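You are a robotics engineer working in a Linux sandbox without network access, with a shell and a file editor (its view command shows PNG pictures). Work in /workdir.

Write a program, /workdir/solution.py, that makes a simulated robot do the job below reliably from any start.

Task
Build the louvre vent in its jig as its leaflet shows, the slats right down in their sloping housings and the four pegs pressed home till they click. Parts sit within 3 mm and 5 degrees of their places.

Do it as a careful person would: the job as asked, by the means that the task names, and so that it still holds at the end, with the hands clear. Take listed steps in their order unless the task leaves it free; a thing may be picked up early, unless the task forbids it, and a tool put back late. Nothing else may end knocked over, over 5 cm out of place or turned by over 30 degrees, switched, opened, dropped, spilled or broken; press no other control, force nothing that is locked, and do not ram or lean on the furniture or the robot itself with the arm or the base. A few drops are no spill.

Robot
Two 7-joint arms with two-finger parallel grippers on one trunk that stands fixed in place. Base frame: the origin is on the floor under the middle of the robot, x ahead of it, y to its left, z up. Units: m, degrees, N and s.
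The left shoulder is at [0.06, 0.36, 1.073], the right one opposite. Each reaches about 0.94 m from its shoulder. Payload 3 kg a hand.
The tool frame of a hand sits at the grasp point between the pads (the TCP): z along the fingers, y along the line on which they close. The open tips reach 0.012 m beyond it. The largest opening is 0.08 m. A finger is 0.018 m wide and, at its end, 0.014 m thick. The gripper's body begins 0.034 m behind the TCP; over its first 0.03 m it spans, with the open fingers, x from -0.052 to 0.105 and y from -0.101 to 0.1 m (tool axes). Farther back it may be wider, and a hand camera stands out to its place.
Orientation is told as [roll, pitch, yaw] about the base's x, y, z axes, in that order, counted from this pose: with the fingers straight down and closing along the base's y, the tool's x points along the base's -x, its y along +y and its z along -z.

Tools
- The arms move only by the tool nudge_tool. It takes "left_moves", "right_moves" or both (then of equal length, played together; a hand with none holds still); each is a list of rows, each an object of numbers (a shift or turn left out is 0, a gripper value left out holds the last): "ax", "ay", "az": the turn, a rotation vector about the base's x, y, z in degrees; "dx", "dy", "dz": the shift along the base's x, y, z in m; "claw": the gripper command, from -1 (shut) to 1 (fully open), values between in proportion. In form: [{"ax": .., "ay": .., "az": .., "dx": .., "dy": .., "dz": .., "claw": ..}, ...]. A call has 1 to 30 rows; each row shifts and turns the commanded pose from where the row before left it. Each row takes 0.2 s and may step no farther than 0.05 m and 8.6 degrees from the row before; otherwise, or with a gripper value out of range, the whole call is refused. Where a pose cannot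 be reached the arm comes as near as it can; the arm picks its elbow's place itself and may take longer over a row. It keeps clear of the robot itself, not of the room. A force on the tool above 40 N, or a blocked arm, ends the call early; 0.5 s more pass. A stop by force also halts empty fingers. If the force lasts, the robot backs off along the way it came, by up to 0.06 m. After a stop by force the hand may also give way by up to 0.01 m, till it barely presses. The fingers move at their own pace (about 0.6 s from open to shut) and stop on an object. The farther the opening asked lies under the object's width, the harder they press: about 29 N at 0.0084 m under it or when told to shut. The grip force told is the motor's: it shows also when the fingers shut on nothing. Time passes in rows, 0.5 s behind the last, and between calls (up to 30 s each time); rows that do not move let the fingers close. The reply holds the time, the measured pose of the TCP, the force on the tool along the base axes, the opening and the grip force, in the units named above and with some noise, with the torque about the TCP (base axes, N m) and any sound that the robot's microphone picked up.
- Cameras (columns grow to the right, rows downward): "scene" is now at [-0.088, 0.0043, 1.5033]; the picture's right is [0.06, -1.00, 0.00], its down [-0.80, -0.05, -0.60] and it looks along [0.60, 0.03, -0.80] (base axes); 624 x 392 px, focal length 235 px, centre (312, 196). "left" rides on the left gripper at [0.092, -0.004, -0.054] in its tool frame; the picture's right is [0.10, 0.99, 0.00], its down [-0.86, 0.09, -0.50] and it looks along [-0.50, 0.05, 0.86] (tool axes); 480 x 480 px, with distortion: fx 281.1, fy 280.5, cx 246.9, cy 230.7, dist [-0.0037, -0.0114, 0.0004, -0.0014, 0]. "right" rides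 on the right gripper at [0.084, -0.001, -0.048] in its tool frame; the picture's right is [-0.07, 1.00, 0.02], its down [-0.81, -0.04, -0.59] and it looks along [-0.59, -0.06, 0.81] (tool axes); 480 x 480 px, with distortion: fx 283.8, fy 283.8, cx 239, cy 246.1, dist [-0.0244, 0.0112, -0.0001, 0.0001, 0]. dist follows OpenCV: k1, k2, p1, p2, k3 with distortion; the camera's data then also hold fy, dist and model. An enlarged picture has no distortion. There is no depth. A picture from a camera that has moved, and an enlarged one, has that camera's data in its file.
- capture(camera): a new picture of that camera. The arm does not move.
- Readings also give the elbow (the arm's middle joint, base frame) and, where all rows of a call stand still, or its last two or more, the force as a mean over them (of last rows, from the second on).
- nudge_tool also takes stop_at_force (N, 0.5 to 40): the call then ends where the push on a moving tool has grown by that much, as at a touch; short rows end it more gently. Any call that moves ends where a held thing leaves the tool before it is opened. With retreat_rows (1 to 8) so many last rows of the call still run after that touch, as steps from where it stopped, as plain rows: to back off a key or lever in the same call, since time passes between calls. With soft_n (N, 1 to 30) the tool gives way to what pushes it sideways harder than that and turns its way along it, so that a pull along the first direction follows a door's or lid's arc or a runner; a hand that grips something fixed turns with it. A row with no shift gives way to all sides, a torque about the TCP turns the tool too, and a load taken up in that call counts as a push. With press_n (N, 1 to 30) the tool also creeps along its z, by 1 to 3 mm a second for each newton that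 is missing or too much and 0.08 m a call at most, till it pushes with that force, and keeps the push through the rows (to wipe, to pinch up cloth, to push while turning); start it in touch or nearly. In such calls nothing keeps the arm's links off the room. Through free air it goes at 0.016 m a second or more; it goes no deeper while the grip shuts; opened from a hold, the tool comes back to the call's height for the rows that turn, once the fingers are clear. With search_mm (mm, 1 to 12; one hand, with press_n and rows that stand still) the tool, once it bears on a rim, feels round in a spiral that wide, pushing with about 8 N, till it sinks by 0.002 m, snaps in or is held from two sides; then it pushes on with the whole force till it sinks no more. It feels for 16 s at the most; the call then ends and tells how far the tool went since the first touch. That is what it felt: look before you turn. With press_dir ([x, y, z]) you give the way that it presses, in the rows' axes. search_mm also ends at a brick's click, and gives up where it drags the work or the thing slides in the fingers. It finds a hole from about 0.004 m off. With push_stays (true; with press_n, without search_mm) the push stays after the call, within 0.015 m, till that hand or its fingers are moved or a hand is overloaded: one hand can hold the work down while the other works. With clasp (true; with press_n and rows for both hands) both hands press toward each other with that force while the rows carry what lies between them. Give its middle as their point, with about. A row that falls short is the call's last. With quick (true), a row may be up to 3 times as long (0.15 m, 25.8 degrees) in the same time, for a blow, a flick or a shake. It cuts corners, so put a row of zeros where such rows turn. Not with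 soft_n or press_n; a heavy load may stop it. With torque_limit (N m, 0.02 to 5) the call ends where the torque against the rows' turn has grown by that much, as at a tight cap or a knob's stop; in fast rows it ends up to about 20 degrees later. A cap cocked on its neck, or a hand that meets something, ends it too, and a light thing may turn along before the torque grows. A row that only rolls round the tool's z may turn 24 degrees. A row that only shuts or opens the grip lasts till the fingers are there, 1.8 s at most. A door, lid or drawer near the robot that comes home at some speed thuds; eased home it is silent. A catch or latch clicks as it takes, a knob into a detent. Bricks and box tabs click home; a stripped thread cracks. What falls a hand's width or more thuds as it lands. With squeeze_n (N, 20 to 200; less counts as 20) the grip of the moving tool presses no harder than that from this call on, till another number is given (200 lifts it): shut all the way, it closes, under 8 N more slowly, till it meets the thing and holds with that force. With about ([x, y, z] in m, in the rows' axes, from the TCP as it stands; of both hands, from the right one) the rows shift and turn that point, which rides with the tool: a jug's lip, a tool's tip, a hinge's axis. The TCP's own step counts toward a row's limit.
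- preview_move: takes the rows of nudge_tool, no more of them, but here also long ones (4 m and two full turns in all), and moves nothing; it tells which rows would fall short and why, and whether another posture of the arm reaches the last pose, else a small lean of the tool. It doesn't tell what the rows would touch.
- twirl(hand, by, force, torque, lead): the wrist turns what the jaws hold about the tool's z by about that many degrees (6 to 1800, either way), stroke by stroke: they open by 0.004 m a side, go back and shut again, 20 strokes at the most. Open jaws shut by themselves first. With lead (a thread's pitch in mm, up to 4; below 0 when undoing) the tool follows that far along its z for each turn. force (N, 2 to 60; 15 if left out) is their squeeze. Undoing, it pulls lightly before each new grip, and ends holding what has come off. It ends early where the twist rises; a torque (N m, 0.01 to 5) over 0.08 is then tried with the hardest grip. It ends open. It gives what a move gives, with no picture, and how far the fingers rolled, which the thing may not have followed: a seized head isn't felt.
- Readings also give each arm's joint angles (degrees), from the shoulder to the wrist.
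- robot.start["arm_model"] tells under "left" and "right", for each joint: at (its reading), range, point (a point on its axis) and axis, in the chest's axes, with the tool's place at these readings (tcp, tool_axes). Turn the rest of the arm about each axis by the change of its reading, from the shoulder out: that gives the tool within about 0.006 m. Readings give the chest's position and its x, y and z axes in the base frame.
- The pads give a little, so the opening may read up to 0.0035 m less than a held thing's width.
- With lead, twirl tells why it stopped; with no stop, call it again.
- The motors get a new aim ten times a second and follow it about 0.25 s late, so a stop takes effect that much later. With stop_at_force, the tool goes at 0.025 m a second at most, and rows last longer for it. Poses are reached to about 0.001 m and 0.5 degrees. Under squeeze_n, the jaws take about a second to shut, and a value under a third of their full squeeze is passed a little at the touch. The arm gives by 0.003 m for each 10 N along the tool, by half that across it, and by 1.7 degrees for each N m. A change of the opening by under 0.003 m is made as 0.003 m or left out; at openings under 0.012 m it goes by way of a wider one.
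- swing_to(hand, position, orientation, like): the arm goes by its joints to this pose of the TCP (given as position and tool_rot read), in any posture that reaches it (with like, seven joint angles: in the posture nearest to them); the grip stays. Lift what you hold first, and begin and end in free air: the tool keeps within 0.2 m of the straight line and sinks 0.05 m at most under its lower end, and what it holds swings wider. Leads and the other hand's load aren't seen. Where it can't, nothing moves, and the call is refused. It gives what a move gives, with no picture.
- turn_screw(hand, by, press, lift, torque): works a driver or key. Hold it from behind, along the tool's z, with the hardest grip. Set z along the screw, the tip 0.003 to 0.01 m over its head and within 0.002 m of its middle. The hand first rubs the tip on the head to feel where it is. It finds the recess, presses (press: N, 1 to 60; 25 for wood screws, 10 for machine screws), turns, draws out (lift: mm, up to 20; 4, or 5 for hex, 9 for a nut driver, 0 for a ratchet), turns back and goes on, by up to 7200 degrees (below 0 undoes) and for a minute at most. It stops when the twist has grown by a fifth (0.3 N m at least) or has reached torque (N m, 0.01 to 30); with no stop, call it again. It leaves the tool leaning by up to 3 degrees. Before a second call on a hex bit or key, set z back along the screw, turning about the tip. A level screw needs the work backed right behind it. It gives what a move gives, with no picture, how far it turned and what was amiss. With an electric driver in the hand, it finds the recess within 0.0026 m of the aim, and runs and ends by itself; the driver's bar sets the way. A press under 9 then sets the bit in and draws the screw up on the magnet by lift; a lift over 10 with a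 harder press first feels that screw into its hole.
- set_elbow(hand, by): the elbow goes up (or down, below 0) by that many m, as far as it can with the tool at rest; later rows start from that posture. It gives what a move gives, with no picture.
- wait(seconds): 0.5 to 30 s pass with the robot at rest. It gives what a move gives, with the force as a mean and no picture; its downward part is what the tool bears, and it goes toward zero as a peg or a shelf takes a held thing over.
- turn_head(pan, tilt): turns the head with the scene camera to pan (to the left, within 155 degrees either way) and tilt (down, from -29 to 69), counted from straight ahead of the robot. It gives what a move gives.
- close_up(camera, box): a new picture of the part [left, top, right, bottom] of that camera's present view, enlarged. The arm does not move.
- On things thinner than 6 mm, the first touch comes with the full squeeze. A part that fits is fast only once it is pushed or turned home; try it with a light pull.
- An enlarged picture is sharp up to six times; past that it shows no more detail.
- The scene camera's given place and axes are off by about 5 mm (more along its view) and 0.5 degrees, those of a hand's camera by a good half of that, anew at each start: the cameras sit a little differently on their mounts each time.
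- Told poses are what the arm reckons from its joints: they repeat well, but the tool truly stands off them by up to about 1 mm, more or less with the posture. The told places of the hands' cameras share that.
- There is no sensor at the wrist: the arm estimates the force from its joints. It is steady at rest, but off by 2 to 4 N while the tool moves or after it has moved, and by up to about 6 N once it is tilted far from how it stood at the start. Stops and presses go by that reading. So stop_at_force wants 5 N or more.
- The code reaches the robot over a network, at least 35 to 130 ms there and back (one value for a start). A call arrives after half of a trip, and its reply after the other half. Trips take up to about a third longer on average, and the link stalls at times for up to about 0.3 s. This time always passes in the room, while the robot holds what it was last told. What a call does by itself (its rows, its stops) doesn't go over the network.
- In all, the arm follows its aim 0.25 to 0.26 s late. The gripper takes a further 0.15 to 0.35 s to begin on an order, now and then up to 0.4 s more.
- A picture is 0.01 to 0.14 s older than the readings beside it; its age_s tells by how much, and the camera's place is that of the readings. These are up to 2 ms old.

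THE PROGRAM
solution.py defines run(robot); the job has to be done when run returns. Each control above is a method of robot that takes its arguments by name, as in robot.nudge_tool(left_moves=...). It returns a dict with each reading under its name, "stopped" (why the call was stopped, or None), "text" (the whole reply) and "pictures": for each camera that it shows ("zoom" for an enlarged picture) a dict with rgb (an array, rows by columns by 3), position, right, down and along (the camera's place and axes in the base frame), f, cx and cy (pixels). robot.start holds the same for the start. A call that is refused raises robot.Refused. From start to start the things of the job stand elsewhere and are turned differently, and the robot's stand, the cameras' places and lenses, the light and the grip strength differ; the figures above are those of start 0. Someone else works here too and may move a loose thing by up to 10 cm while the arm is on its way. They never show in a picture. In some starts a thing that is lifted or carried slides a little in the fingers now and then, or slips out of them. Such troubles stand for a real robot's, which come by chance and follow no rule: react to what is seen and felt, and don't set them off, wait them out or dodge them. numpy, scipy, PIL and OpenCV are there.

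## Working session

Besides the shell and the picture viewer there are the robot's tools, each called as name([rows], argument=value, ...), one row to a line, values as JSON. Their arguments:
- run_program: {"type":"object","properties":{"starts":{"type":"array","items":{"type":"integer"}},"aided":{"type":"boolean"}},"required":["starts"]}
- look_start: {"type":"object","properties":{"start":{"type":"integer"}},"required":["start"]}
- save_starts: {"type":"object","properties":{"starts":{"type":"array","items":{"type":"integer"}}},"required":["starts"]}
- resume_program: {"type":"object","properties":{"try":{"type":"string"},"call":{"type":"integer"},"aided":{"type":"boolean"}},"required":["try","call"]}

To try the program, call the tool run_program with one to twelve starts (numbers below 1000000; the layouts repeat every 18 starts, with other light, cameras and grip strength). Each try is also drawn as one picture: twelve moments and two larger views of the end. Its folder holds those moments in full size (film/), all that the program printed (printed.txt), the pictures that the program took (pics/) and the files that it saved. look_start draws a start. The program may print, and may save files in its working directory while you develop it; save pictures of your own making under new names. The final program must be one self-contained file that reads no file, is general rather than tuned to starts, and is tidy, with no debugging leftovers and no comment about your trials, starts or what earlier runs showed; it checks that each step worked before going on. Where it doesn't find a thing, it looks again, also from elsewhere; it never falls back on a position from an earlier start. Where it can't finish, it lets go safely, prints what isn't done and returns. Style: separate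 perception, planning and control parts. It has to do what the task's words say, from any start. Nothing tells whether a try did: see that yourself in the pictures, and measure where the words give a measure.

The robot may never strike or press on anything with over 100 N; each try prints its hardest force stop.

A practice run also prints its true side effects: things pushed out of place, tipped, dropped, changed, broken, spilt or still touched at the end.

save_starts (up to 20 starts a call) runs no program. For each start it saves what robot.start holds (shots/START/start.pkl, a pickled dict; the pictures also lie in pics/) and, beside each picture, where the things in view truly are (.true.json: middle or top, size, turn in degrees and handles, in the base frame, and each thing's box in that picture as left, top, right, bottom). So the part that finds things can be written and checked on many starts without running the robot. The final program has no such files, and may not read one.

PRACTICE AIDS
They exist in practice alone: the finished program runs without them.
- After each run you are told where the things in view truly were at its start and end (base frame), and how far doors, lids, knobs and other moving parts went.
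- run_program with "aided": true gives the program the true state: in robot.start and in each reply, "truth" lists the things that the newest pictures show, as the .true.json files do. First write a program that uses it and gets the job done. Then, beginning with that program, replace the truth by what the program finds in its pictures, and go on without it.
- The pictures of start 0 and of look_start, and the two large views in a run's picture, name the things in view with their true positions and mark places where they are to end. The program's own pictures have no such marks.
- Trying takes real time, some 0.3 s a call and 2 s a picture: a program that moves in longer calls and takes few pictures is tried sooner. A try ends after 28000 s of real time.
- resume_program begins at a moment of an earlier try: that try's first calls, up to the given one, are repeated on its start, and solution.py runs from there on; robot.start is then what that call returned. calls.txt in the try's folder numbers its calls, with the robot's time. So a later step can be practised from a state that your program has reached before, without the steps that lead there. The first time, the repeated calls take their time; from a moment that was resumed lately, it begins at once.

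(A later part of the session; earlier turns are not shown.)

```bash
cd /workdir && cat dev/src/c_perception.py
```

```text
# ======================================================================================================
# Perception
# ======================================================================================================

class View:
    """An undistorted picture with its camera; `mount` corrects the place that was told for the camera."""

    BINS = 8

    def __init__(self, picture, mount=np.eye(4)):
        axes = Rotation.from_matrix(np.transpose([picture['right'], picture['down'], picture['along']]))
        self.told = frame(axes.as_matrix(), picture['position'])
        self.pose = self.told @ mount
        self.f, self.centre = picture['f'], np.array([picture['cx'], picture['cy']]) - 0.5
        self.image = cv2.GaussianBlur(np.asarray(picture['rgb'], np.float32), (0, 0), 0.7)
        self.size = np.array(self.image.shape[1::-1])

    @classmethod
    def joined(cls, pictures, mount):
        """One view from enlarged tiles of a camera at rest."""
        first = pictures[0]
        height, width = first['rgb'].shape[:2]
        centres = np.array([(p['cx'], p['cy']) for p in pictures])
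        cx, cy = centres.max(0)
        size = np.ceil(np.ptp(centres, axis=0)).astype(int) + (width, height)
        canvas = np.zeros((size[1], size[0], 3), np.uint8)
        for tile in pictures:
            move = np.array([[1, 0, cx - tile['cx']], [0, 1, cy - tile['cy']]])
            cv2.warpAffine(np.ascontiguousarray(tile['rgb']), move, tuple(size), canvas,
                           cv2.INTER_LINEAR, cv2.BORDER_TRANSPARENT)
        return cls({**first, 'rgb': canvas, 'cx': cx, 'cy': cy}, mount)

    @property
    def eye(self):
        return self.pose[:3, 3]

    def project(self, points):
        local = (points - self.eye) @ self.pose[:3, :3]
        return self.centre + self.f * local[..., :2] / np.maximum(local[..., 2:], 1e-3)

    def contains(self, pixels, border=0):
        return ((pixels >= border) & (pixels <= self.size - 1 - border)).all(-1)

    def sample(self, layer, points):
        """The values of a layer of the picture at points of the room; nan where they are out of view."""
        pixels = self.project(points)
        nearest = np.clip(np.rint(pixels), 0, self.size - 1).astype(int)
        return np.where(self.contains(pixels), layer[nearest[..., 1], nearest[..., 0]], np.nan)

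    def pixel_size(self, point):
        return np.linalg.norm(point - self.eye) / self.f

    @cached_property
    def greenness(self):
        smooth = cv2.GaussianBlur(self.image, (0, 0), 1.0) + 8
        return np.log(smooth[..., 1] / smooth[..., 0])

    @cached_property
    def gradient(self):
        """Strength and direction of the colour gradient."""
        dx, dy = (cv2.Sobel(self.image, cv2.CV_32F, *order, scale=1 / 8) for order in ((1, 0), (0, 1)))
        xx, yy, xy = (np.einsum('ijk,ijk->ij', a, b) for a, b in ((dx, dx), (dy, dy), (dx, dy)))
        return np.sqrt(np.hypot(xx - yy, 2 * xy)), np.arctan2(2 * xy, xx - yy) / 2

    @cached_property
    def grain(self):
        """The gradient that noise and texture alone give."""
        strength = self.gradient[0][::3, ::3]
        return max(0.35, float(np.percentile(strength[strength > 0], 35)))

    @cached_property
    def edge_distance(self):
        """For each direction, the distance in pixels to the nearest edge that runs that way."""
        strength, direction = self.gradient
        level = np.minimum(strength / self.grain, 300) * 100
        edges = cv2.Canny((level * np.cos(direction)).astype(np.int16), (level * np.sin(direction)).astype(np.int16),
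                          350, 650, L2gradient=True) > 0
        rows, columns = np.nonzero(edges)
        running = (direction[rows, columns] / np.pi + 0.5) * self.BINS
        layers = np.ones((self.BINS,) + edges.shape, np.uint8)
        for spill in (-0.3, 0.3):
            layers[np.rint(running + spill).astype(int) % self.BINS, rows, columns] = 0
        return np.stack([cv2.distanceTransform(layer, cv2.DIST_L2, 3) for layer in layers])

    def edges_across(self, pixels, normals, reach):
        """Looks along each normal: the offsets of the gradient's peaks, and how clear they are (0 for no peak)."""
        steps = np.arange(-reach - 1, reach + 1.01, 0.5)
        along = normals[:, ::-1] * (1, -1)
        profile = 0
        for aside in (-1.6, -0.8, 0, 0.8, 1.6):
            grid = ((pixels + along * aside)[:, None] + normals[:, None] * steps[:, None]).astype(np.float32)
            profile = profile + cv2.remap(self.image, grid, None, cv2.INTER_CUBIC, None, cv2.BORDER_REPLICATE) / 5
        slope = np.linalg.norm(profile[:, 2:] - profile[:, :-2], axis=2) / self.grain
        before, here, after = slope[:, :-2], slope[:, 1:-1], slope[:, 2:]
        offsets = steps[2:-2] + 0.25 * np.clip((before - after) / (before - 2 * here + after - 1e-6), -1, 1)
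        return offsets, (here > before) * (here >= after) * np.clip((here - 2) / 4, 0, 1)


@dataclass
class Sighting:
    """A shape fitted to a view: `score` is the share of its edges that were found where they belong."""
    shape: Shape
    pose: np.ndarray
    score: float = 0.0
    shown: np.ndarray = ()


def best_of(sightings):
    return max(sightings, key=lambda seen: seen.score)


def doubt(x, y, z, tilt, spin):
    """How far a pose may be off: three shifts in mm, its tilt and its turn about z in degrees."""
    return np.r_[np.multiply((x, y, z), MM), np.radians((tilt, tilt, spin))]


def shown_edges(view, shape, pose, cover):
    """Indices of the edge points that the view should show, with the boxes of `cover` in the way."""
    eye = apply(inverse(pose), view.eye)
    end_on = np.abs(dot(shape.directions, unit(eye - shape.points))) > 0.96
    shown = np.flatnonzero(shape.facing(eye) & ~end_on & view.contains(view.project(apply(pose, shape.points)), 4))
    shown = shown[~shape.core.hide(shape.points[shown], eye)]
    return shown[~cover.hide(apply(pose, shape.points[shown]), view.eye)]


def rough_scores(view, shape, chosen, poses, tolerance):
    """For many poses: how near the chosen edge points come to edges of the picture, from 0 to 1."""
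    points, directions = shape.points[chosen].T.astype(np.float32), shape.directions[chosen].T.astype(np.float32)
    scores = []
    for batch in np.array_split(inverse(view.pose) @ poses, len(poses) // 1000 + 1):
        axes, origins = batch[:, :3, :3].astype(np.float32), batch[:, :3, 3:].astype(np.float32)
        x, y, depth = (axes @ points + origins).transpose(1, 0, 2)
        dx, dy, dz = (axes @ directions).transpose(1, 0, 2)
        x, y = x / depth, y / depth
        running = np.rint(np.arctan2(dy - y * dz, dx - x * dz) * (View.BINS / np.pi)).astype(int) % View.BINS
        column, row = (np.clip(v * view.f + (view.centre[i] + 0.5), 0, view.size[i] - 1).astype(int)
                       for i, v in enumerate((x, y)))
        near = np.maximum(0, 1 - view.edge_distance[running, row, column] * np.abs(depth) / (view.f * tolerance))
        facing = shape.facing(-(axes * origins).sum(1), chosen)
        scores.append((near * facing).sum(1) / (facing.sum(1) + 2))
    return np.concatenate(scores)


def thinned(indices, count):
    return indices[np.unique(np.linspace(0, len(indices) - 1, count).astype(int))]


def edge_misfit(view, shape, pose, shown, width):
    """Per edge point: pixels to the picture's edge, weight of that match, and pixels gained per m of its motion."""
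    local = apply(inverse(view.pose) @ pose, shape.points[shown])
    directions = shape.directions[shown] @ (pose[:3, :3].T @ view.pose[:3, :3])
    rays = local[:, :2] / local[:, 2:]
    normals = unit(directions[:, :2] - rays * directions[:, 2:])[:, ::-1] * (1, -1)
    offsets, clarity = view.edges_across(rays * view.f + view.centre, normals, np.ceil(width))
    quality = clarity * np.maximum(0, 1 - (offsets / width) ** 2) ** 2
    best = np.arange(len(shown)), quality.argmax(1)
    gain = np.column_stack([normals, -dot(normals, rays)]) * view.f / local[:, 2:]
    return offsets[best], quality[best], gain @ view.pose[:3, :3].T


def motion_gain(gain, points, about):
    """Pixels gained per unit of a twist in the frame `about`."""
    gain = gain @ about[:3, :3]
    return np.hstack([gain, np.cross(apply(inverse(about), points), gain)])


def locate(view, shape, guess, doubts, cover=Boxes(), about=None, tolerance=0.7 * MM):
    """Fits a shape near a guessed pose. The doubts count in the frame `about` (upright at the guess, if left out)."""
    about = shift(guess[:3, 3]) if about is None else about
    carried = inverse(about) @ guess
    shown = shown_edges(view, shape, guess, cover)
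    if len(shown) < 8:
        return Sighting(shape, guess)
    pixel = view.pixel_size(apply(guess, shape.points[shown].mean(0)))
    lever = np.linalg.norm(apply(carried, shape.points[shown])[:, :2], axis=1).mean()
    state, spread = np.zeros(6), 2 * doubts[[0, 1, 5]] * (1, 1, lever)
    while spread.max() > 2 * pixel:
        step = max(spread.max() / 5, pixel)
        grid = np.stack(np.meshgrid(*(np.arange(-n, n + 1) * step for n in np.rint(spread / step))), -1)
        grid = grid.reshape(-1, 3) / (1, 1, lever) + state[[0, 1, 5]]
        scores = rough_scores(view, shape, thinned(shown, 90), about @ planar(grid) @ carried, 1.2 * step + 1.5 * pixel)
        state[[0, 1, 5]] = grid[np.argmax(scores - 0.004 * ((grid / doubts[[0, 1, 5]]) ** 2).sum(1))]
        spread = np.minimum(spread, 1.5 * step)
    for width in (5, 4, 3, 2.2, 1.6, 1.6):
        pose = about @ twist(state) @ carried
        shown = shown_edges(view, shape, pose, cover) if width in (5, 2.2) else shown
        if len(shown) < 8:
            return Sighting(shape, guess)
        width = max(width, tolerance / pixel)
        misfit, weight, gain = edge_misfit(view, shape, pose, shown, width)
        rows = motion_gain(gain, apply(pose, shape.points[shown]), about @ shift(state[:3])) * doubts
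        weighted = rows.T * weight / (0.4 * width) ** 2
        state += doubts * np.linalg.solve(weighted @ rows + np.eye(6), weighted @ misfit - state / doubts)
    return Sighting(shape, about @ twist(state) @ carried, weight.sum() / (len(shown) + 3), shown)


def distinct(poses, scores, count, gap, period):
    """Indices of the best poses that differ from one another."""
    order, chosen = np.argsort(-scores)[:3000], []
    while len(order) and len(chosen) < count:
        best = poses[order[0]]
        chosen.append(order[0])
        alike = (np.einsum('ijk,jk->i', poses[order, :3, :3], best[:3, :3]) - 1) / 2
        order = order[(np.linalg.norm(poses[order, :3, 3] - best[:3, 3], axis=1) > gap)
                      | ((alike if period == 360 else np.abs(alike)) < 0.9)]
    return chosen


def search(view, shape, rest, spots, step, green, count, doubts, cover=Boxes()):
    """Tries a resting shape at spots of the bench, turned every way, where the picture is less green than `green`."""
    middles, sizes = shape.solid.poses[:, :3, 3], shape.solid.halves
    longest = np.eye(3)[shape.half.argmax()]
    spine = np.vstack([middles + k * longest * sizes for k in (0, -0.8, 0.8, -0.4, 0.4)])
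    spots = spots[view.sample(view.greenness, spots + rest[:3, 3]) < green]
    poses = []
    for degrees in np.arange(0, shape.period, np.degrees(1.3 * step / shape.half.max())):
        turned = turn(Z, degrees) @ rest
        wooden = view.sample(view.greenness, spots[:, None] + apply(turned, thinned(spine, 10))) < green
        poses.append(shifted(turned, spots[wooden.mean(1) > 0.75]))
    poses = np.concatenate(poses)
    if not len(poses):
        return []
    edges = np.arange(len(shape.points))
    if (shape.kinds[:, 1] == 2).all():
        edges = thinned(edges[(shape.normals @ rest[2, :3]).max(1) > -0.1], 110)
    scores = rough_scores(view, shape, edges, poses, step + 1.5 * view.pixel_size(spots.mean(0)))
    return [locate(view, shape, poses[i], doubts, cover) for i in distinct(poses, scores, count, 2.2 * step, shape.period)]


def calibrate(views, jig, scale, doubts, mount_doubts):
    """Fits the jig's pose and scale (seven doubts) and the camera's mount to views of one camera.

    Returns the pose, the scale, the mount and the middling score of the views.
    """
    sigma = np.r_[doubts, mount_doubts, np.tile(doubt(0.35, 0.35, 0.35, 0.05, 0.05), len(views))]
    state, owns = np.zeros(len(sigma)), [slice(13 + 6 * i, 19 + 6 * i) for i in range(len(views))]
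    for slack, heights in ((6, range(-20, 21, 5)), (4, (-4, 0, 4)), (2, (0,)), (1, (0,))):
        shape, pose = jig_shape(scale * (1 + state[6])), jig @ twist(state[:6])
        matrix, pull, sightings = np.eye(len(sigma)), -state / sigma, []
        for view, own in zip(views, owns):
            view.pose = view.told @ twist(state[7:13] + state[own])
            spread = doubt(slack * 1.5, slack * 1.5, slack, slack / 12, slack / 5)
            sightings.append(best_of(locate(view, shape, shift(Z * h * MM) @ pose, spread) for h in heights))
        for view, own, seen in zip(views, owns, sightings):
            if seen.score < max(0.35, best_of(sightings).score - 0.17):
                continue
            misfit, weight, gain = edge_misfit(view, shape, seen.pose, seen.shown, 2.0)
            points = apply(pose, shape.points[seen.shown])
            misfit += dot(gain, apply(seen.pose, shape.points[seen.shown]) - points)
            rows = np.zeros((len(points), len(sigma)))
            rows[:, :6], rows[:, 6] = motion_gain(gain, points, pose), dot(gain, points - pose[:3, 3])
            rows[:, 7:13] = rows[:, own] = -motion_gain(gain, points, view.pose)
            weighted = (rows * sigma).T * weight / 0.7 ** 2
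            matrix, pull = matrix + weighted @ (rows * sigma), pull + weighted @ misfit
        state += sigma * np.linalg.solve(matrix, pull)
    return jig @ twist(state[:6]), scale * (1 + state[6]), twist(state[7:13]), np.median([s.score for s in sightings])
```

```bash
cd /workdir && cat dev/src/c_scene.py dev/src/d_kinematics.py
```

```text
@dataclass(eq=False)
class Thing:
    shape: Shape
    pose: np.ndarray

    @property
    def solid(self):
        return self.shape.solid.moved(self.pose)

    @property
    def fallen(self):
        return self.shape.name != 'peg' and bool(self.pose[2, 2] < 0.5)


@dataclass(eq=False)
class Seat:
    """A part's place in the jig's frame. It comes in against `way`, and meets its mates `depth` before the end."""
    name: str
    shape: Shape
    pose: np.ndarray
    way: np.ndarray
    depth: float
    open_side: np.ndarray
    mates: tuple = ()
    thing: Thing = None
    presses: int = 0
    done: bool = False

    def twins(self):
        """The poses of the part that are as good as one another, as turns in its own frame."""
        if self.shape.name == 'peg':
            return [turn(Z, degrees) for degrees in range(0, 360, 30)]
        return [turn(Z, degrees) for degrees in range(0, 360, self.shape.period)]

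    def misfit(self, pose):
        """How far a part at this pose stands out of the seat, and how far beside it: its worst corner, a peg's tip."""
        off = inverse(self.pose) @ pose
        if self.shape.name == 'peg':
            corners = [-Z * self.shape.half]
        else:
            corners = Boxes(np.eye(4), self.shape.half).corners()[0]
            off = min((off @ twin for twin in self.twins()), key=lambda p: angle(p, np.eye(4)))
        moves = (apply(off, corners) - corners) @ self.pose[:3, :3].T
        out = moves @ self.way
        return float(np.abs(out).max()), float(np.linalg.norm(moves - np.outer(out, self.way), axis=1).max())


def vent_seats(scale):
    """The seats, in the leaflet's steps: stiles, slats, rails, pegs."""
    u = scale * MM
    slat, rail, peg = slat_shape(scale), rail_shape(scale), peg_shape(scale)
    slope = turn(X, SLOPE)
    sides, ends = (('left', -1), ('right', 1)), (('back', 1), ('front', -1))

    def at(x, y, z):
        return shift(np.array((x, y, BOARD + z)) * u)

    stiles = [Seat(f'{side} stile', stile_shape(f'{side} stile', scale, -x), at(x * STILE_X, 0, 20), Z, 10 * u, X * x)
              for side, x in sides]
    slats = [Seat(f'slat {k + 1}', slat, at(0, k * HOUSING_PITCH - 49.5, 23) @ slope, slope[:3, 2], 44 * u,
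                  slope[:3, 1], stiles) for k in (3, 2, 1, 0)]
    rails = [Seat(f'{end} rail', rail, at(0, y * RAIL_Y, 20), Z, 20 * u, Y * y, stiles) for end, y in ends]
    pegs = [Seat(f'{end} {side} peg', peg, at(x * STILE_X, y * RAIL_Y, 29), Z, 36 * u, X * 0, [under])
            for (end, y), under in zip(ends, rails) for side, x in sides[::-1]]
    return [stiles, *([seat] for seat in slats), rails, pegs]


class Bench:
    """What is known of the bench: the jig, its seats, the loose parts and whatever else is in the way."""

    SURE, LIKELY, FAINT = 0.8, 0.68, 0.5

    def __init__(self, jig, scale):
        self.fixtures, self.loose, self.mistaken = {}, [], []
        self.clutter, self.relief = Boxes(), np.nan
        self.set_jig(jig, scale)

    def set_jig(self, pose, scale):
        self.jig, self.scale = Thing(jig_shape(scale), pose), scale
        self.steps = vent_seats(scale)
        self.seats = sum(self.steps, [])

    def parts_for(self, seats):
        return [thing for thing in self.loose if any(thing.shape is seat.shape for seat in seats)]

    def bears(self, shape, poses, margin=0.01):
        """For each pose, whether a part there is well within the bench's top."""
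        local = inverse(self.jig.pose) @ poses
        corners = shape.solid.grown(margin).corners().reshape(-1, 3) @ local[:, :3, :3].transpose(0, 2, 1)
        return BENCH.distance_to((corners + local[:, None, :3, 3]) * (1, 1, 0)).max(1) < MM

    def forget(self, thing):
        """Drops a loose part that has proved a false find; what misleads twice isn't believed again."""
        self.loose.remove(thing)
        self.mistaken.append(thing)

    def placed(self):
        return [seat.thing for seat in self.seats if seat.thing]

    def open_seats(self):
        """What is left to do of the first step that isn't done."""
        return next(filter(None, ([seat for seat in step if not seat.done] for step in self.steps)), [])

    def things(self, without=()):
        return [t for t in (self.jig, *self.fixtures.values(), *self.loose, *self.placed()) if t not in without]

    def solids(self, without=()):
        return sum((thing.solid for thing in self.things(without)), Boxes())

    def cover(self, without=()):
        return sum((thing.shape.core.moved(thing.pose) for thing in self.things(without)), Boxes())

    def tall(self):
        leaflet = self.fixtures.get('leaflet')
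        return BENCH_BACK.moved(self.jig.pose) + TRUNK + (leaflet.solid if leaflet else Boxes())

    def obstacles(self, without=()):
        return self.solids(without) + self.clutter + self.tall()

    def grid(self, step, far=0.38):
        """Points on the bench within the arms' range, in the jig's frame."""
        return np.stack(np.meshgrid(np.arange(-0.32, far, step), np.arange(-0.23, 0.24, step), 0.0), -1)[:, :, 0]

    def missing(self):
        """How many parts of each shape haven't been found."""
        wanted = Counter(seat.shape for seat in self.seats if not seat.thing)
        return wanted - Counter(thing.shape for thing in self.loose)

    def green_limit(self, view):
        """The greenness that tells the bench's top from wood in this picture."""
        return np.nanpercentile(view.sample(view.greenness, apply(self.jig.pose, self.grid(0.01))), 85) - 0.09

    def find_leaflet(self, view):
        """Fits the leaflet; if it isn't made out, a long one is taken to stand right behind the jig."""
        guess = self.jig.pose @ shift(Y * (self.jig.shape.half[1] + 6 * MM))
        seen = max((locate(view, leaflet_shape(half), guess, doubt(22, 7, 0.5, 0.4, 1.5), about=guess)
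                    for half in range(188, 228, 3)), key=lambda s: s.score)
        if seen.score < 0.55:
            seen = Sighting(leaflet_shape(235), guess @ shift(-6 * MM * Y))
        self.fixtures['leaflet'] = Thing(seen.shape, seen.pose)

    def check(self, view, thing, hand=Boxes(), slack=4):
        """Looks for a loose thing where it was."""
        shape, guesses, cover = thing.shape, [thing.pose], self.cover([thing]) + hand
        drops = [(self.jig.pose @ rest - thing.pose)[2, 3] for rest in shape.rests]
        if np.abs(drops).min() < 2.5 * MM:
            guesses = [shift(Z * drop) @ thing.pose for drop in drops]
        doubts = doubt(slack, slack, 0.5, 0.3, slack * 0.04 / shape.half.max())
        usual, *others = (locate(view, shape, guess, doubts, cover) for guess in guesses)
        return best_of([usual] + [seen for seen in others if seen.score > usual.score + 0.03])

    def in_seat(self, seat, view, hand):
        """Looks for a part in its seat: at any depth and, the farther it stands out, also cocked or leaning."""
        shape, home, cover = seat.shape, self.jig.pose @ seat.pose, hand + self.cover([seat.thing])
        up, found = shift(Z * shape.half[2]), []
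        for out in np.arange(0, seat.depth + MM, 2 * MM):
            foot = home @ shift(Z * out) @ inverse(up)
            shown = shown_edges(view, shape, foot @ up, cover)
            poses = np.array([foot @ turn(X, lean) @ turn(Y, cock) @ up
                              for lean in (range(-12, 13, 3) if out > 7 * MM else [0])
                              for cock in np.arange(-9, 10, 1.5) if np.radians(abs(cock)) * shape.half[0] <= out])
            if len(shown):
                likeliest = poses[rough_scores(view, shape, shown, poses, 2 * MM).argmax()]
                found += [locate(view, shape, guess, doubt(0.6, 0.6 + out / MM / 20, 1, 2, 0.5), cover, foot)
                          for guess in (foot @ up, likeliest)]

        def merit(seen):
            proud, beside = seat.misfit(inverse(self.jig.pose) @ seen.pose)
            return seen.score - 0.1 * proud / seat.depth - (beside > (3 if shape.name in ('peg', 'slat') else 11) * MM)

        return max([Sighting(shape, home)] + found, key=merit)

    def take_in(self, view, hand=Boxes(), tipped=False):
        """Forgets loose parts that are gone from their places, and searches the view for all that are missing."""
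        for thing in list(self.loose):
            seen = self.check(view, thing, hand)
            if seen.score > self.LIKELY:
                thing.pose = seen.pose
            elif seen.score < self.FAINT and len(seen.shown) > 20 and view.pixel_size(thing.pose[:3, 3]) < 1.2 * MM:
                self.loose.remove(thing)
        for seat in self.open_seats():
            if not seat.thing and self.missing()[seat.shape]:
                seen = self.in_seat(seat, view, hand)
                seat.thing = Thing(seen.shape, seen.pose) if seen.score > self.SURE else None
        shapes = list(self.missing()) + ([] if 'block' in self.fixtures else [block_shape(self.scale)])
        for group in ([s for s in shapes if s.name != 'peg'], [s for s in shapes if s.name == 'peg']):
            found = [seen for shape in group for seen in self.candidates(view, shape, hand, tipped)]
            self.accept([seen for seen in found if seen.score > self.SURE])
            again = [self.check(view, Thing(seen.shape, seen.pose), hand, 1) for seen in found
                     if seen.score > 0.5 and self.has_room_for(seen)]
            self.accept([seen for seen in again if seen.score > self.LIKELY])

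    def candidates(self, view, shape, hand, tipped):
        step, count = {'peg': (3 * MM, 24), 'slat': (4 * MM, 20)}.get(shape.name, (5 * MM, 10))
        cover, green = self.cover() + hand, self.green_limit(view)
        spots = apply(self.jig.pose, self.grid(step).reshape(-1, 3))
        spots = spots[view.contains(view.project(spots))]
        spots[self.jig.solid.distance_to(spots + Z * MM) < 0, 2] += BOARD * shape.unit
        found = []
        for rest in shape.rests[:1] + shape.odd_rests * tipped:
            free = spots[view.sample(view.greenness, spots + rest[:3, 3]) < green]
            free = free[~cover.hide(free + rest[:3, 3], view.eye)]
            found += search(view, shape, rest, free, step, green, count, doubt(3, 3, 0.7, 0.3, 3), cover)
        if shape.name == 'peg' and 'block' in self.fixtures:
            holes = [self.fixtures['block'].pose @ shift((X * x + Z * 8) * shape.unit) for x in BLOCK_HOLES]
            found += [locate(view, shape, hole, doubt(1, 1, 1.5, 1, 1), cover) for hole in holes]
        return found

    def has_room_for(self, seen):
        """Whether one more of its kind is wanted, and nothing else is where it was seen."""
        wanted = 'block' not in self.fixtures if seen.shape.name == 'block' else self.missing()[seen.shape]
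        misled = sum(wrong.shape is seen.shape and distance(seen.pose, wrong.pose) < 0.01 for wrong in self.mistaken)
        holders = [self.fixtures.get('block')] if seen.shape.name == 'peg' and seen.pose[2, 2] > 0.9 else []
        return wanted and misled < 2 and seen.shape.solid.gaps(seen.pose, self.solids(holders))[0] > -3 * MM

    def accept(self, sightings):
        for seen in sorted(sightings, key=lambda s: -s.score):
            if not self.has_room_for(seen):
                continue
            if seen.shape.name == 'block':
                self.fixtures['block'] = Thing(seen.shape, seen.pose)
            else:
                self.loose.append(Thing(seen.shape, seen.pose))

    def map_clutter(self, view, hand=Boxes(), anew=False):
        """Boxes round whatever else stands beyond the jig (the slats' rack, another kit). Each view pares them down."""
        step = 6 * MM
        cells = self.grid(step, 0.46)
        (x, y, _), points, green = cells.transpose(2, 0, 1), apply(self.jig.pose, cells), self.green_limit(view)
        known = sum((t.solid.grown((12 if t.shape.name == 'block' else 3) * MM) for t in self.things()), hand)
        ground = view.sample(view.greenness, points)
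        ground[known.hide(points.reshape(-1, 3) + Z * MM, view.eye).reshape(x.shape)] = np.nan
        filled = binary_opening((ground < green) & (x > 0.11) & (y < 0.12), np.ones((2, 2)))
        ceiling = np.where(x < 0.31, 0.018, np.where(x < 0.38, 0.042, 0.056))
        heights = ground * 0
        for level in np.arange(0.004, 0.05, 0.008):
            heights[filled & ~(view.sample(view.greenness, points + Z * level) > green)] = level + 0.012
        self.relief = np.fmin(np.minimum(heights, ceiling), np.nan if anew else self.relief)
        spans = []
        for row, levels in zip(cells.transpose(1, 0, 2), np.nan_to_num(self.relief).T):
            for height, run in itertools.groupby(zip(levels, row), key=lambda cell: cell[0]):
                run = [cell for _, cell in run]
                if height:
                    spans.append((run[0] - (X + Y) * step / 2, run[-1] + (X + Y) * step / 2 + Z * height))
        self.clutter = Boxes.spanning(*spans).moved(self.jig.pose) if spans else Boxes()

    def anchor(self, view, cover, without=()):
        """Sets a hand camera's view right by the jig and the parts in it. Returns where the arm takes the room to be."""
        home = inverse(self.jig.pose)
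        members = [self.jig] + [thing for thing in self.placed() if thing not in without]
        whole = joined_shape([(thing.shape, home @ thing.pose) for thing in members])
        seen = locate(view, whole, self.jig.pose, doubt(1.2, 1.2, 1.0, 0.15, 0.15),
                      cover + self.cover([*members, *without]), about=shift(view.eye))
        if seen.score < 0.35:
            return np.eye(4)
        drift = seen.pose @ home
        view.pose = inverse(drift) @ view.pose
        return drift

    def play_of(self, seat, view, cover):
        """Measures the seat's mates again, and returns the shift that their play gives the seat."""
        shifts = []
        for mate in seat.mates:
            seen = locate(view, mate.shape, mate.thing.pose, doubt(0.4, 0.4, 0.2, 0.1, 0.2),
                          cover + self.cover([mate.thing]))
            if seen.score > 0.5:
                mate.thing.pose = seen.pose
            shifts.append((mate.thing.pose - self.jig.pose @ mate.pose)[:3, 3])
        return shift(np.mean(shifts, 0) * (1, 1, 0)) if shifts else np.eye(4)


def find_jig(view, height):
    """Likely poses of the jig on a bench of about this height, best first."""
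    spots = np.stack(np.meshgrid(np.arange(0.3, 0.9, 0.01), np.arange(-0.6, 0.6, 0.01), height), -1).reshape(-1, 3)
    green = np.nanpercentile(view.sample(view.greenness, spots), 93) - 0.12
    found = [seen for scale in (0.97, 1.03)
             for seen in search(view, jig_shape(scale), np.eye(4), spots, 0.01, green, 5, doubt(6, 6, 0.1, 0.001, 3))]
    poses = np.reshape([seen.pose @ turn(Z, 180 * (seen.pose[0, 0] < 0)) for seen in found], (-1, 4, 4))
    return poses[distinct(poses, np.array([seen.score for seen in found]), 3, 0.03, 180)]



# ======================================================================================================
# Planning
# ======================================================================================================

class Kinematics:
    """One arm, whose joints turn about z, y, z, y, z, y, z when it is stretched upward."""

    def __init__(self, model, chest):
        carried, points, axes = chest, [], []
        for point, axis, reading in zip(np.array(model['point']), model['axis'], model['at']):
            points.append(apply(carried, point))
            axes.append(carried[:3, :3] @ axis)
            carried = carried @ shift(point) @ turn(unit(np.array(axis)), -reading) @ shift(-point)
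        tool = carried @ frame(np.transpose(model['tool_axes']), model['tcp'])
        self.signs = np.sign(np.sum(axes, axis=1))
        self.limits = np.array(model['range'])
        self.shoulder = points[1]
        self.upper, self.fore, self.hand = points[3] - points[1], points[5] - points[3], tool[:3, 3] - points[5]
        self.tool_axes = Rotation.from_matrix(tool[:3, :3]).as_matrix()

    def forward(self, joints):
        """Tool poses, and spheres (centres, radii) that cover the links, for rows of joint angles."""
        a = np.radians(np.reshape(joints, (-1, 7)) * self.signs).T
        upper = about_z(a[0]) @ about_y(a[1]) @ about_z(a[2])
        bent = upper @ about_y(a[3])
        fore = bent @ about_z(a[4])
        head = fore @ about_y(a[5])
        elbow = self.shoulder + upper @ self.upper
        wrist = elbow + bent @ self.fore
        poses = np.tile(np.eye(4), (len(elbow), 1, 1))
        poses[:, :3, :3] = head @ about_z(a[6]) @ self.tool_axes
        poses[:, :3, 3] = wrist + head @ self.hand
        spheres = [(self.shoulder + upper @ (0, 0, 0.22), 0.065), (wrist + fore @ (0, 0, -0.30), 0.065),
                   (wrist + fore @ (0, 0, -0.22), 0.065), (wrist, 0.06),
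                   (wrist + head @ (self.hand[0], 0, -0.03), 0.055), (wrist + head @ (self.hand[0], 0, 0.05), 0.055)]
        spheres += [(elbow + upper @ (0, side * 0.055, 0), 0.064) for side in (-1, 1)]
        spheres += [((centre + spheres[1][0]) / 2, 0.064) for centre, _ in spheres[-2:]]
        spheres += [(wrist + fore @ (0, -np.sign(self.shoulder[1]) * inward, back), radius)
                    for inward, back, radius in ((0.075, 0, 0.055), (0.07, -0.08, 0.05), (0.05, -0.16, 0.05))]
        return poses, np.stack([s[0] for s in spheres], 1), np.array([s[1] for s in spheres])

    def solutions(self, poses, step):
        """All postures for the poses, with the last joint tried every `step` degrees: (pose index, joints)."""
        last = np.radians(np.arange(self.limits[6, 0] + 8, self.limits[6, 1] - 8, step) * self.signs[6])
        head = (poses[:, :3, :3] @ self.tool_axes.T)[:, None] @ about_z(-last)
        span = poses[:, None, :3, 3] - head @ self.hand - self.shoulder
        lengths = np.linalg.norm([self.upper, self.fore], axis=1)
        cosine = (dot(span, span) - lengths @ lengths) / (2 * lengths.prod())
        bend = (np.arctan2(self.upper[0], self.upper[2]) - np.arctan2(self.fore[0], self.fore[2])
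                + np.arccos(np.clip(cosine, -1, 1)))
        in_fore = about_y(-bend) @ self.upper + self.fore
        in_head = (head * span[..., None]).sum(-2)
        square = in_fore[..., 0] ** 2 - in_head[..., 1] ** 2
        index, tried = np.nonzero((np.abs(cosine) < 1) & (square > 0))
        head, bend, in_fore, in_head, square = (v[index, tried] for v in (head, bend, in_fore, in_head, square))
        found = []
        for across in (np.sqrt(square), -np.sqrt(square)):
            pitch = np.arctan2(across, in_fore[:, 2]) - np.arctan2(in_head[:, 0], in_head[:, 2])
            roll = np.arctan2(0, in_fore[:, 0]) - np.arctan2(in_head[:, 1], across)
            m = head @ about_y(-pitch) @ about_z(-roll) @ about_y(-bend)
            for s in (1, -1):
                found.append(np.stack([np.arctan2(s * m[:, 1, 2], s * m[:, 0, 2]),
                                       s * np.arccos(np.clip(m[:, 2, 2], -1, 1)),
                                       np.arctan2(s * m[:, 2, 1], -s * m[:, 2, 0]), bend, roll, pitch, last[tried]], 1))
        middle = self.limits.mean(1)
        joints = (np.degrees(np.concatenate(found)) * self.signs - middle + 180) % 360 - 180 + middle
        inside = self.slack(joints).min(1) > 6
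        return np.tile(index, 4)[inside], joints[inside]

    def slack(self, joints):
        return np.minimum(joints - self.limits[:, 0], self.limits[:, 1] - joints)

    def strain(self, joints):
        """How awkward postures are: near a joint's limit, twisted, stretched, or with the wrist folded."""
        return ((np.maximum(0, 1 - self.slack(joints) / 25) ** 2).sum(1) * 3
                + (joints[:, 2] / 70) ** 2 + (joints[:, 4] / 110) ** 2 + (joints[:, 0] / 150) ** 2
                + (np.maximum(0, 62 - joints[:, 3]) / 15) ** 2 + (np.maximum(0, joints[:, 5] - 100) / 20) ** 2)
```

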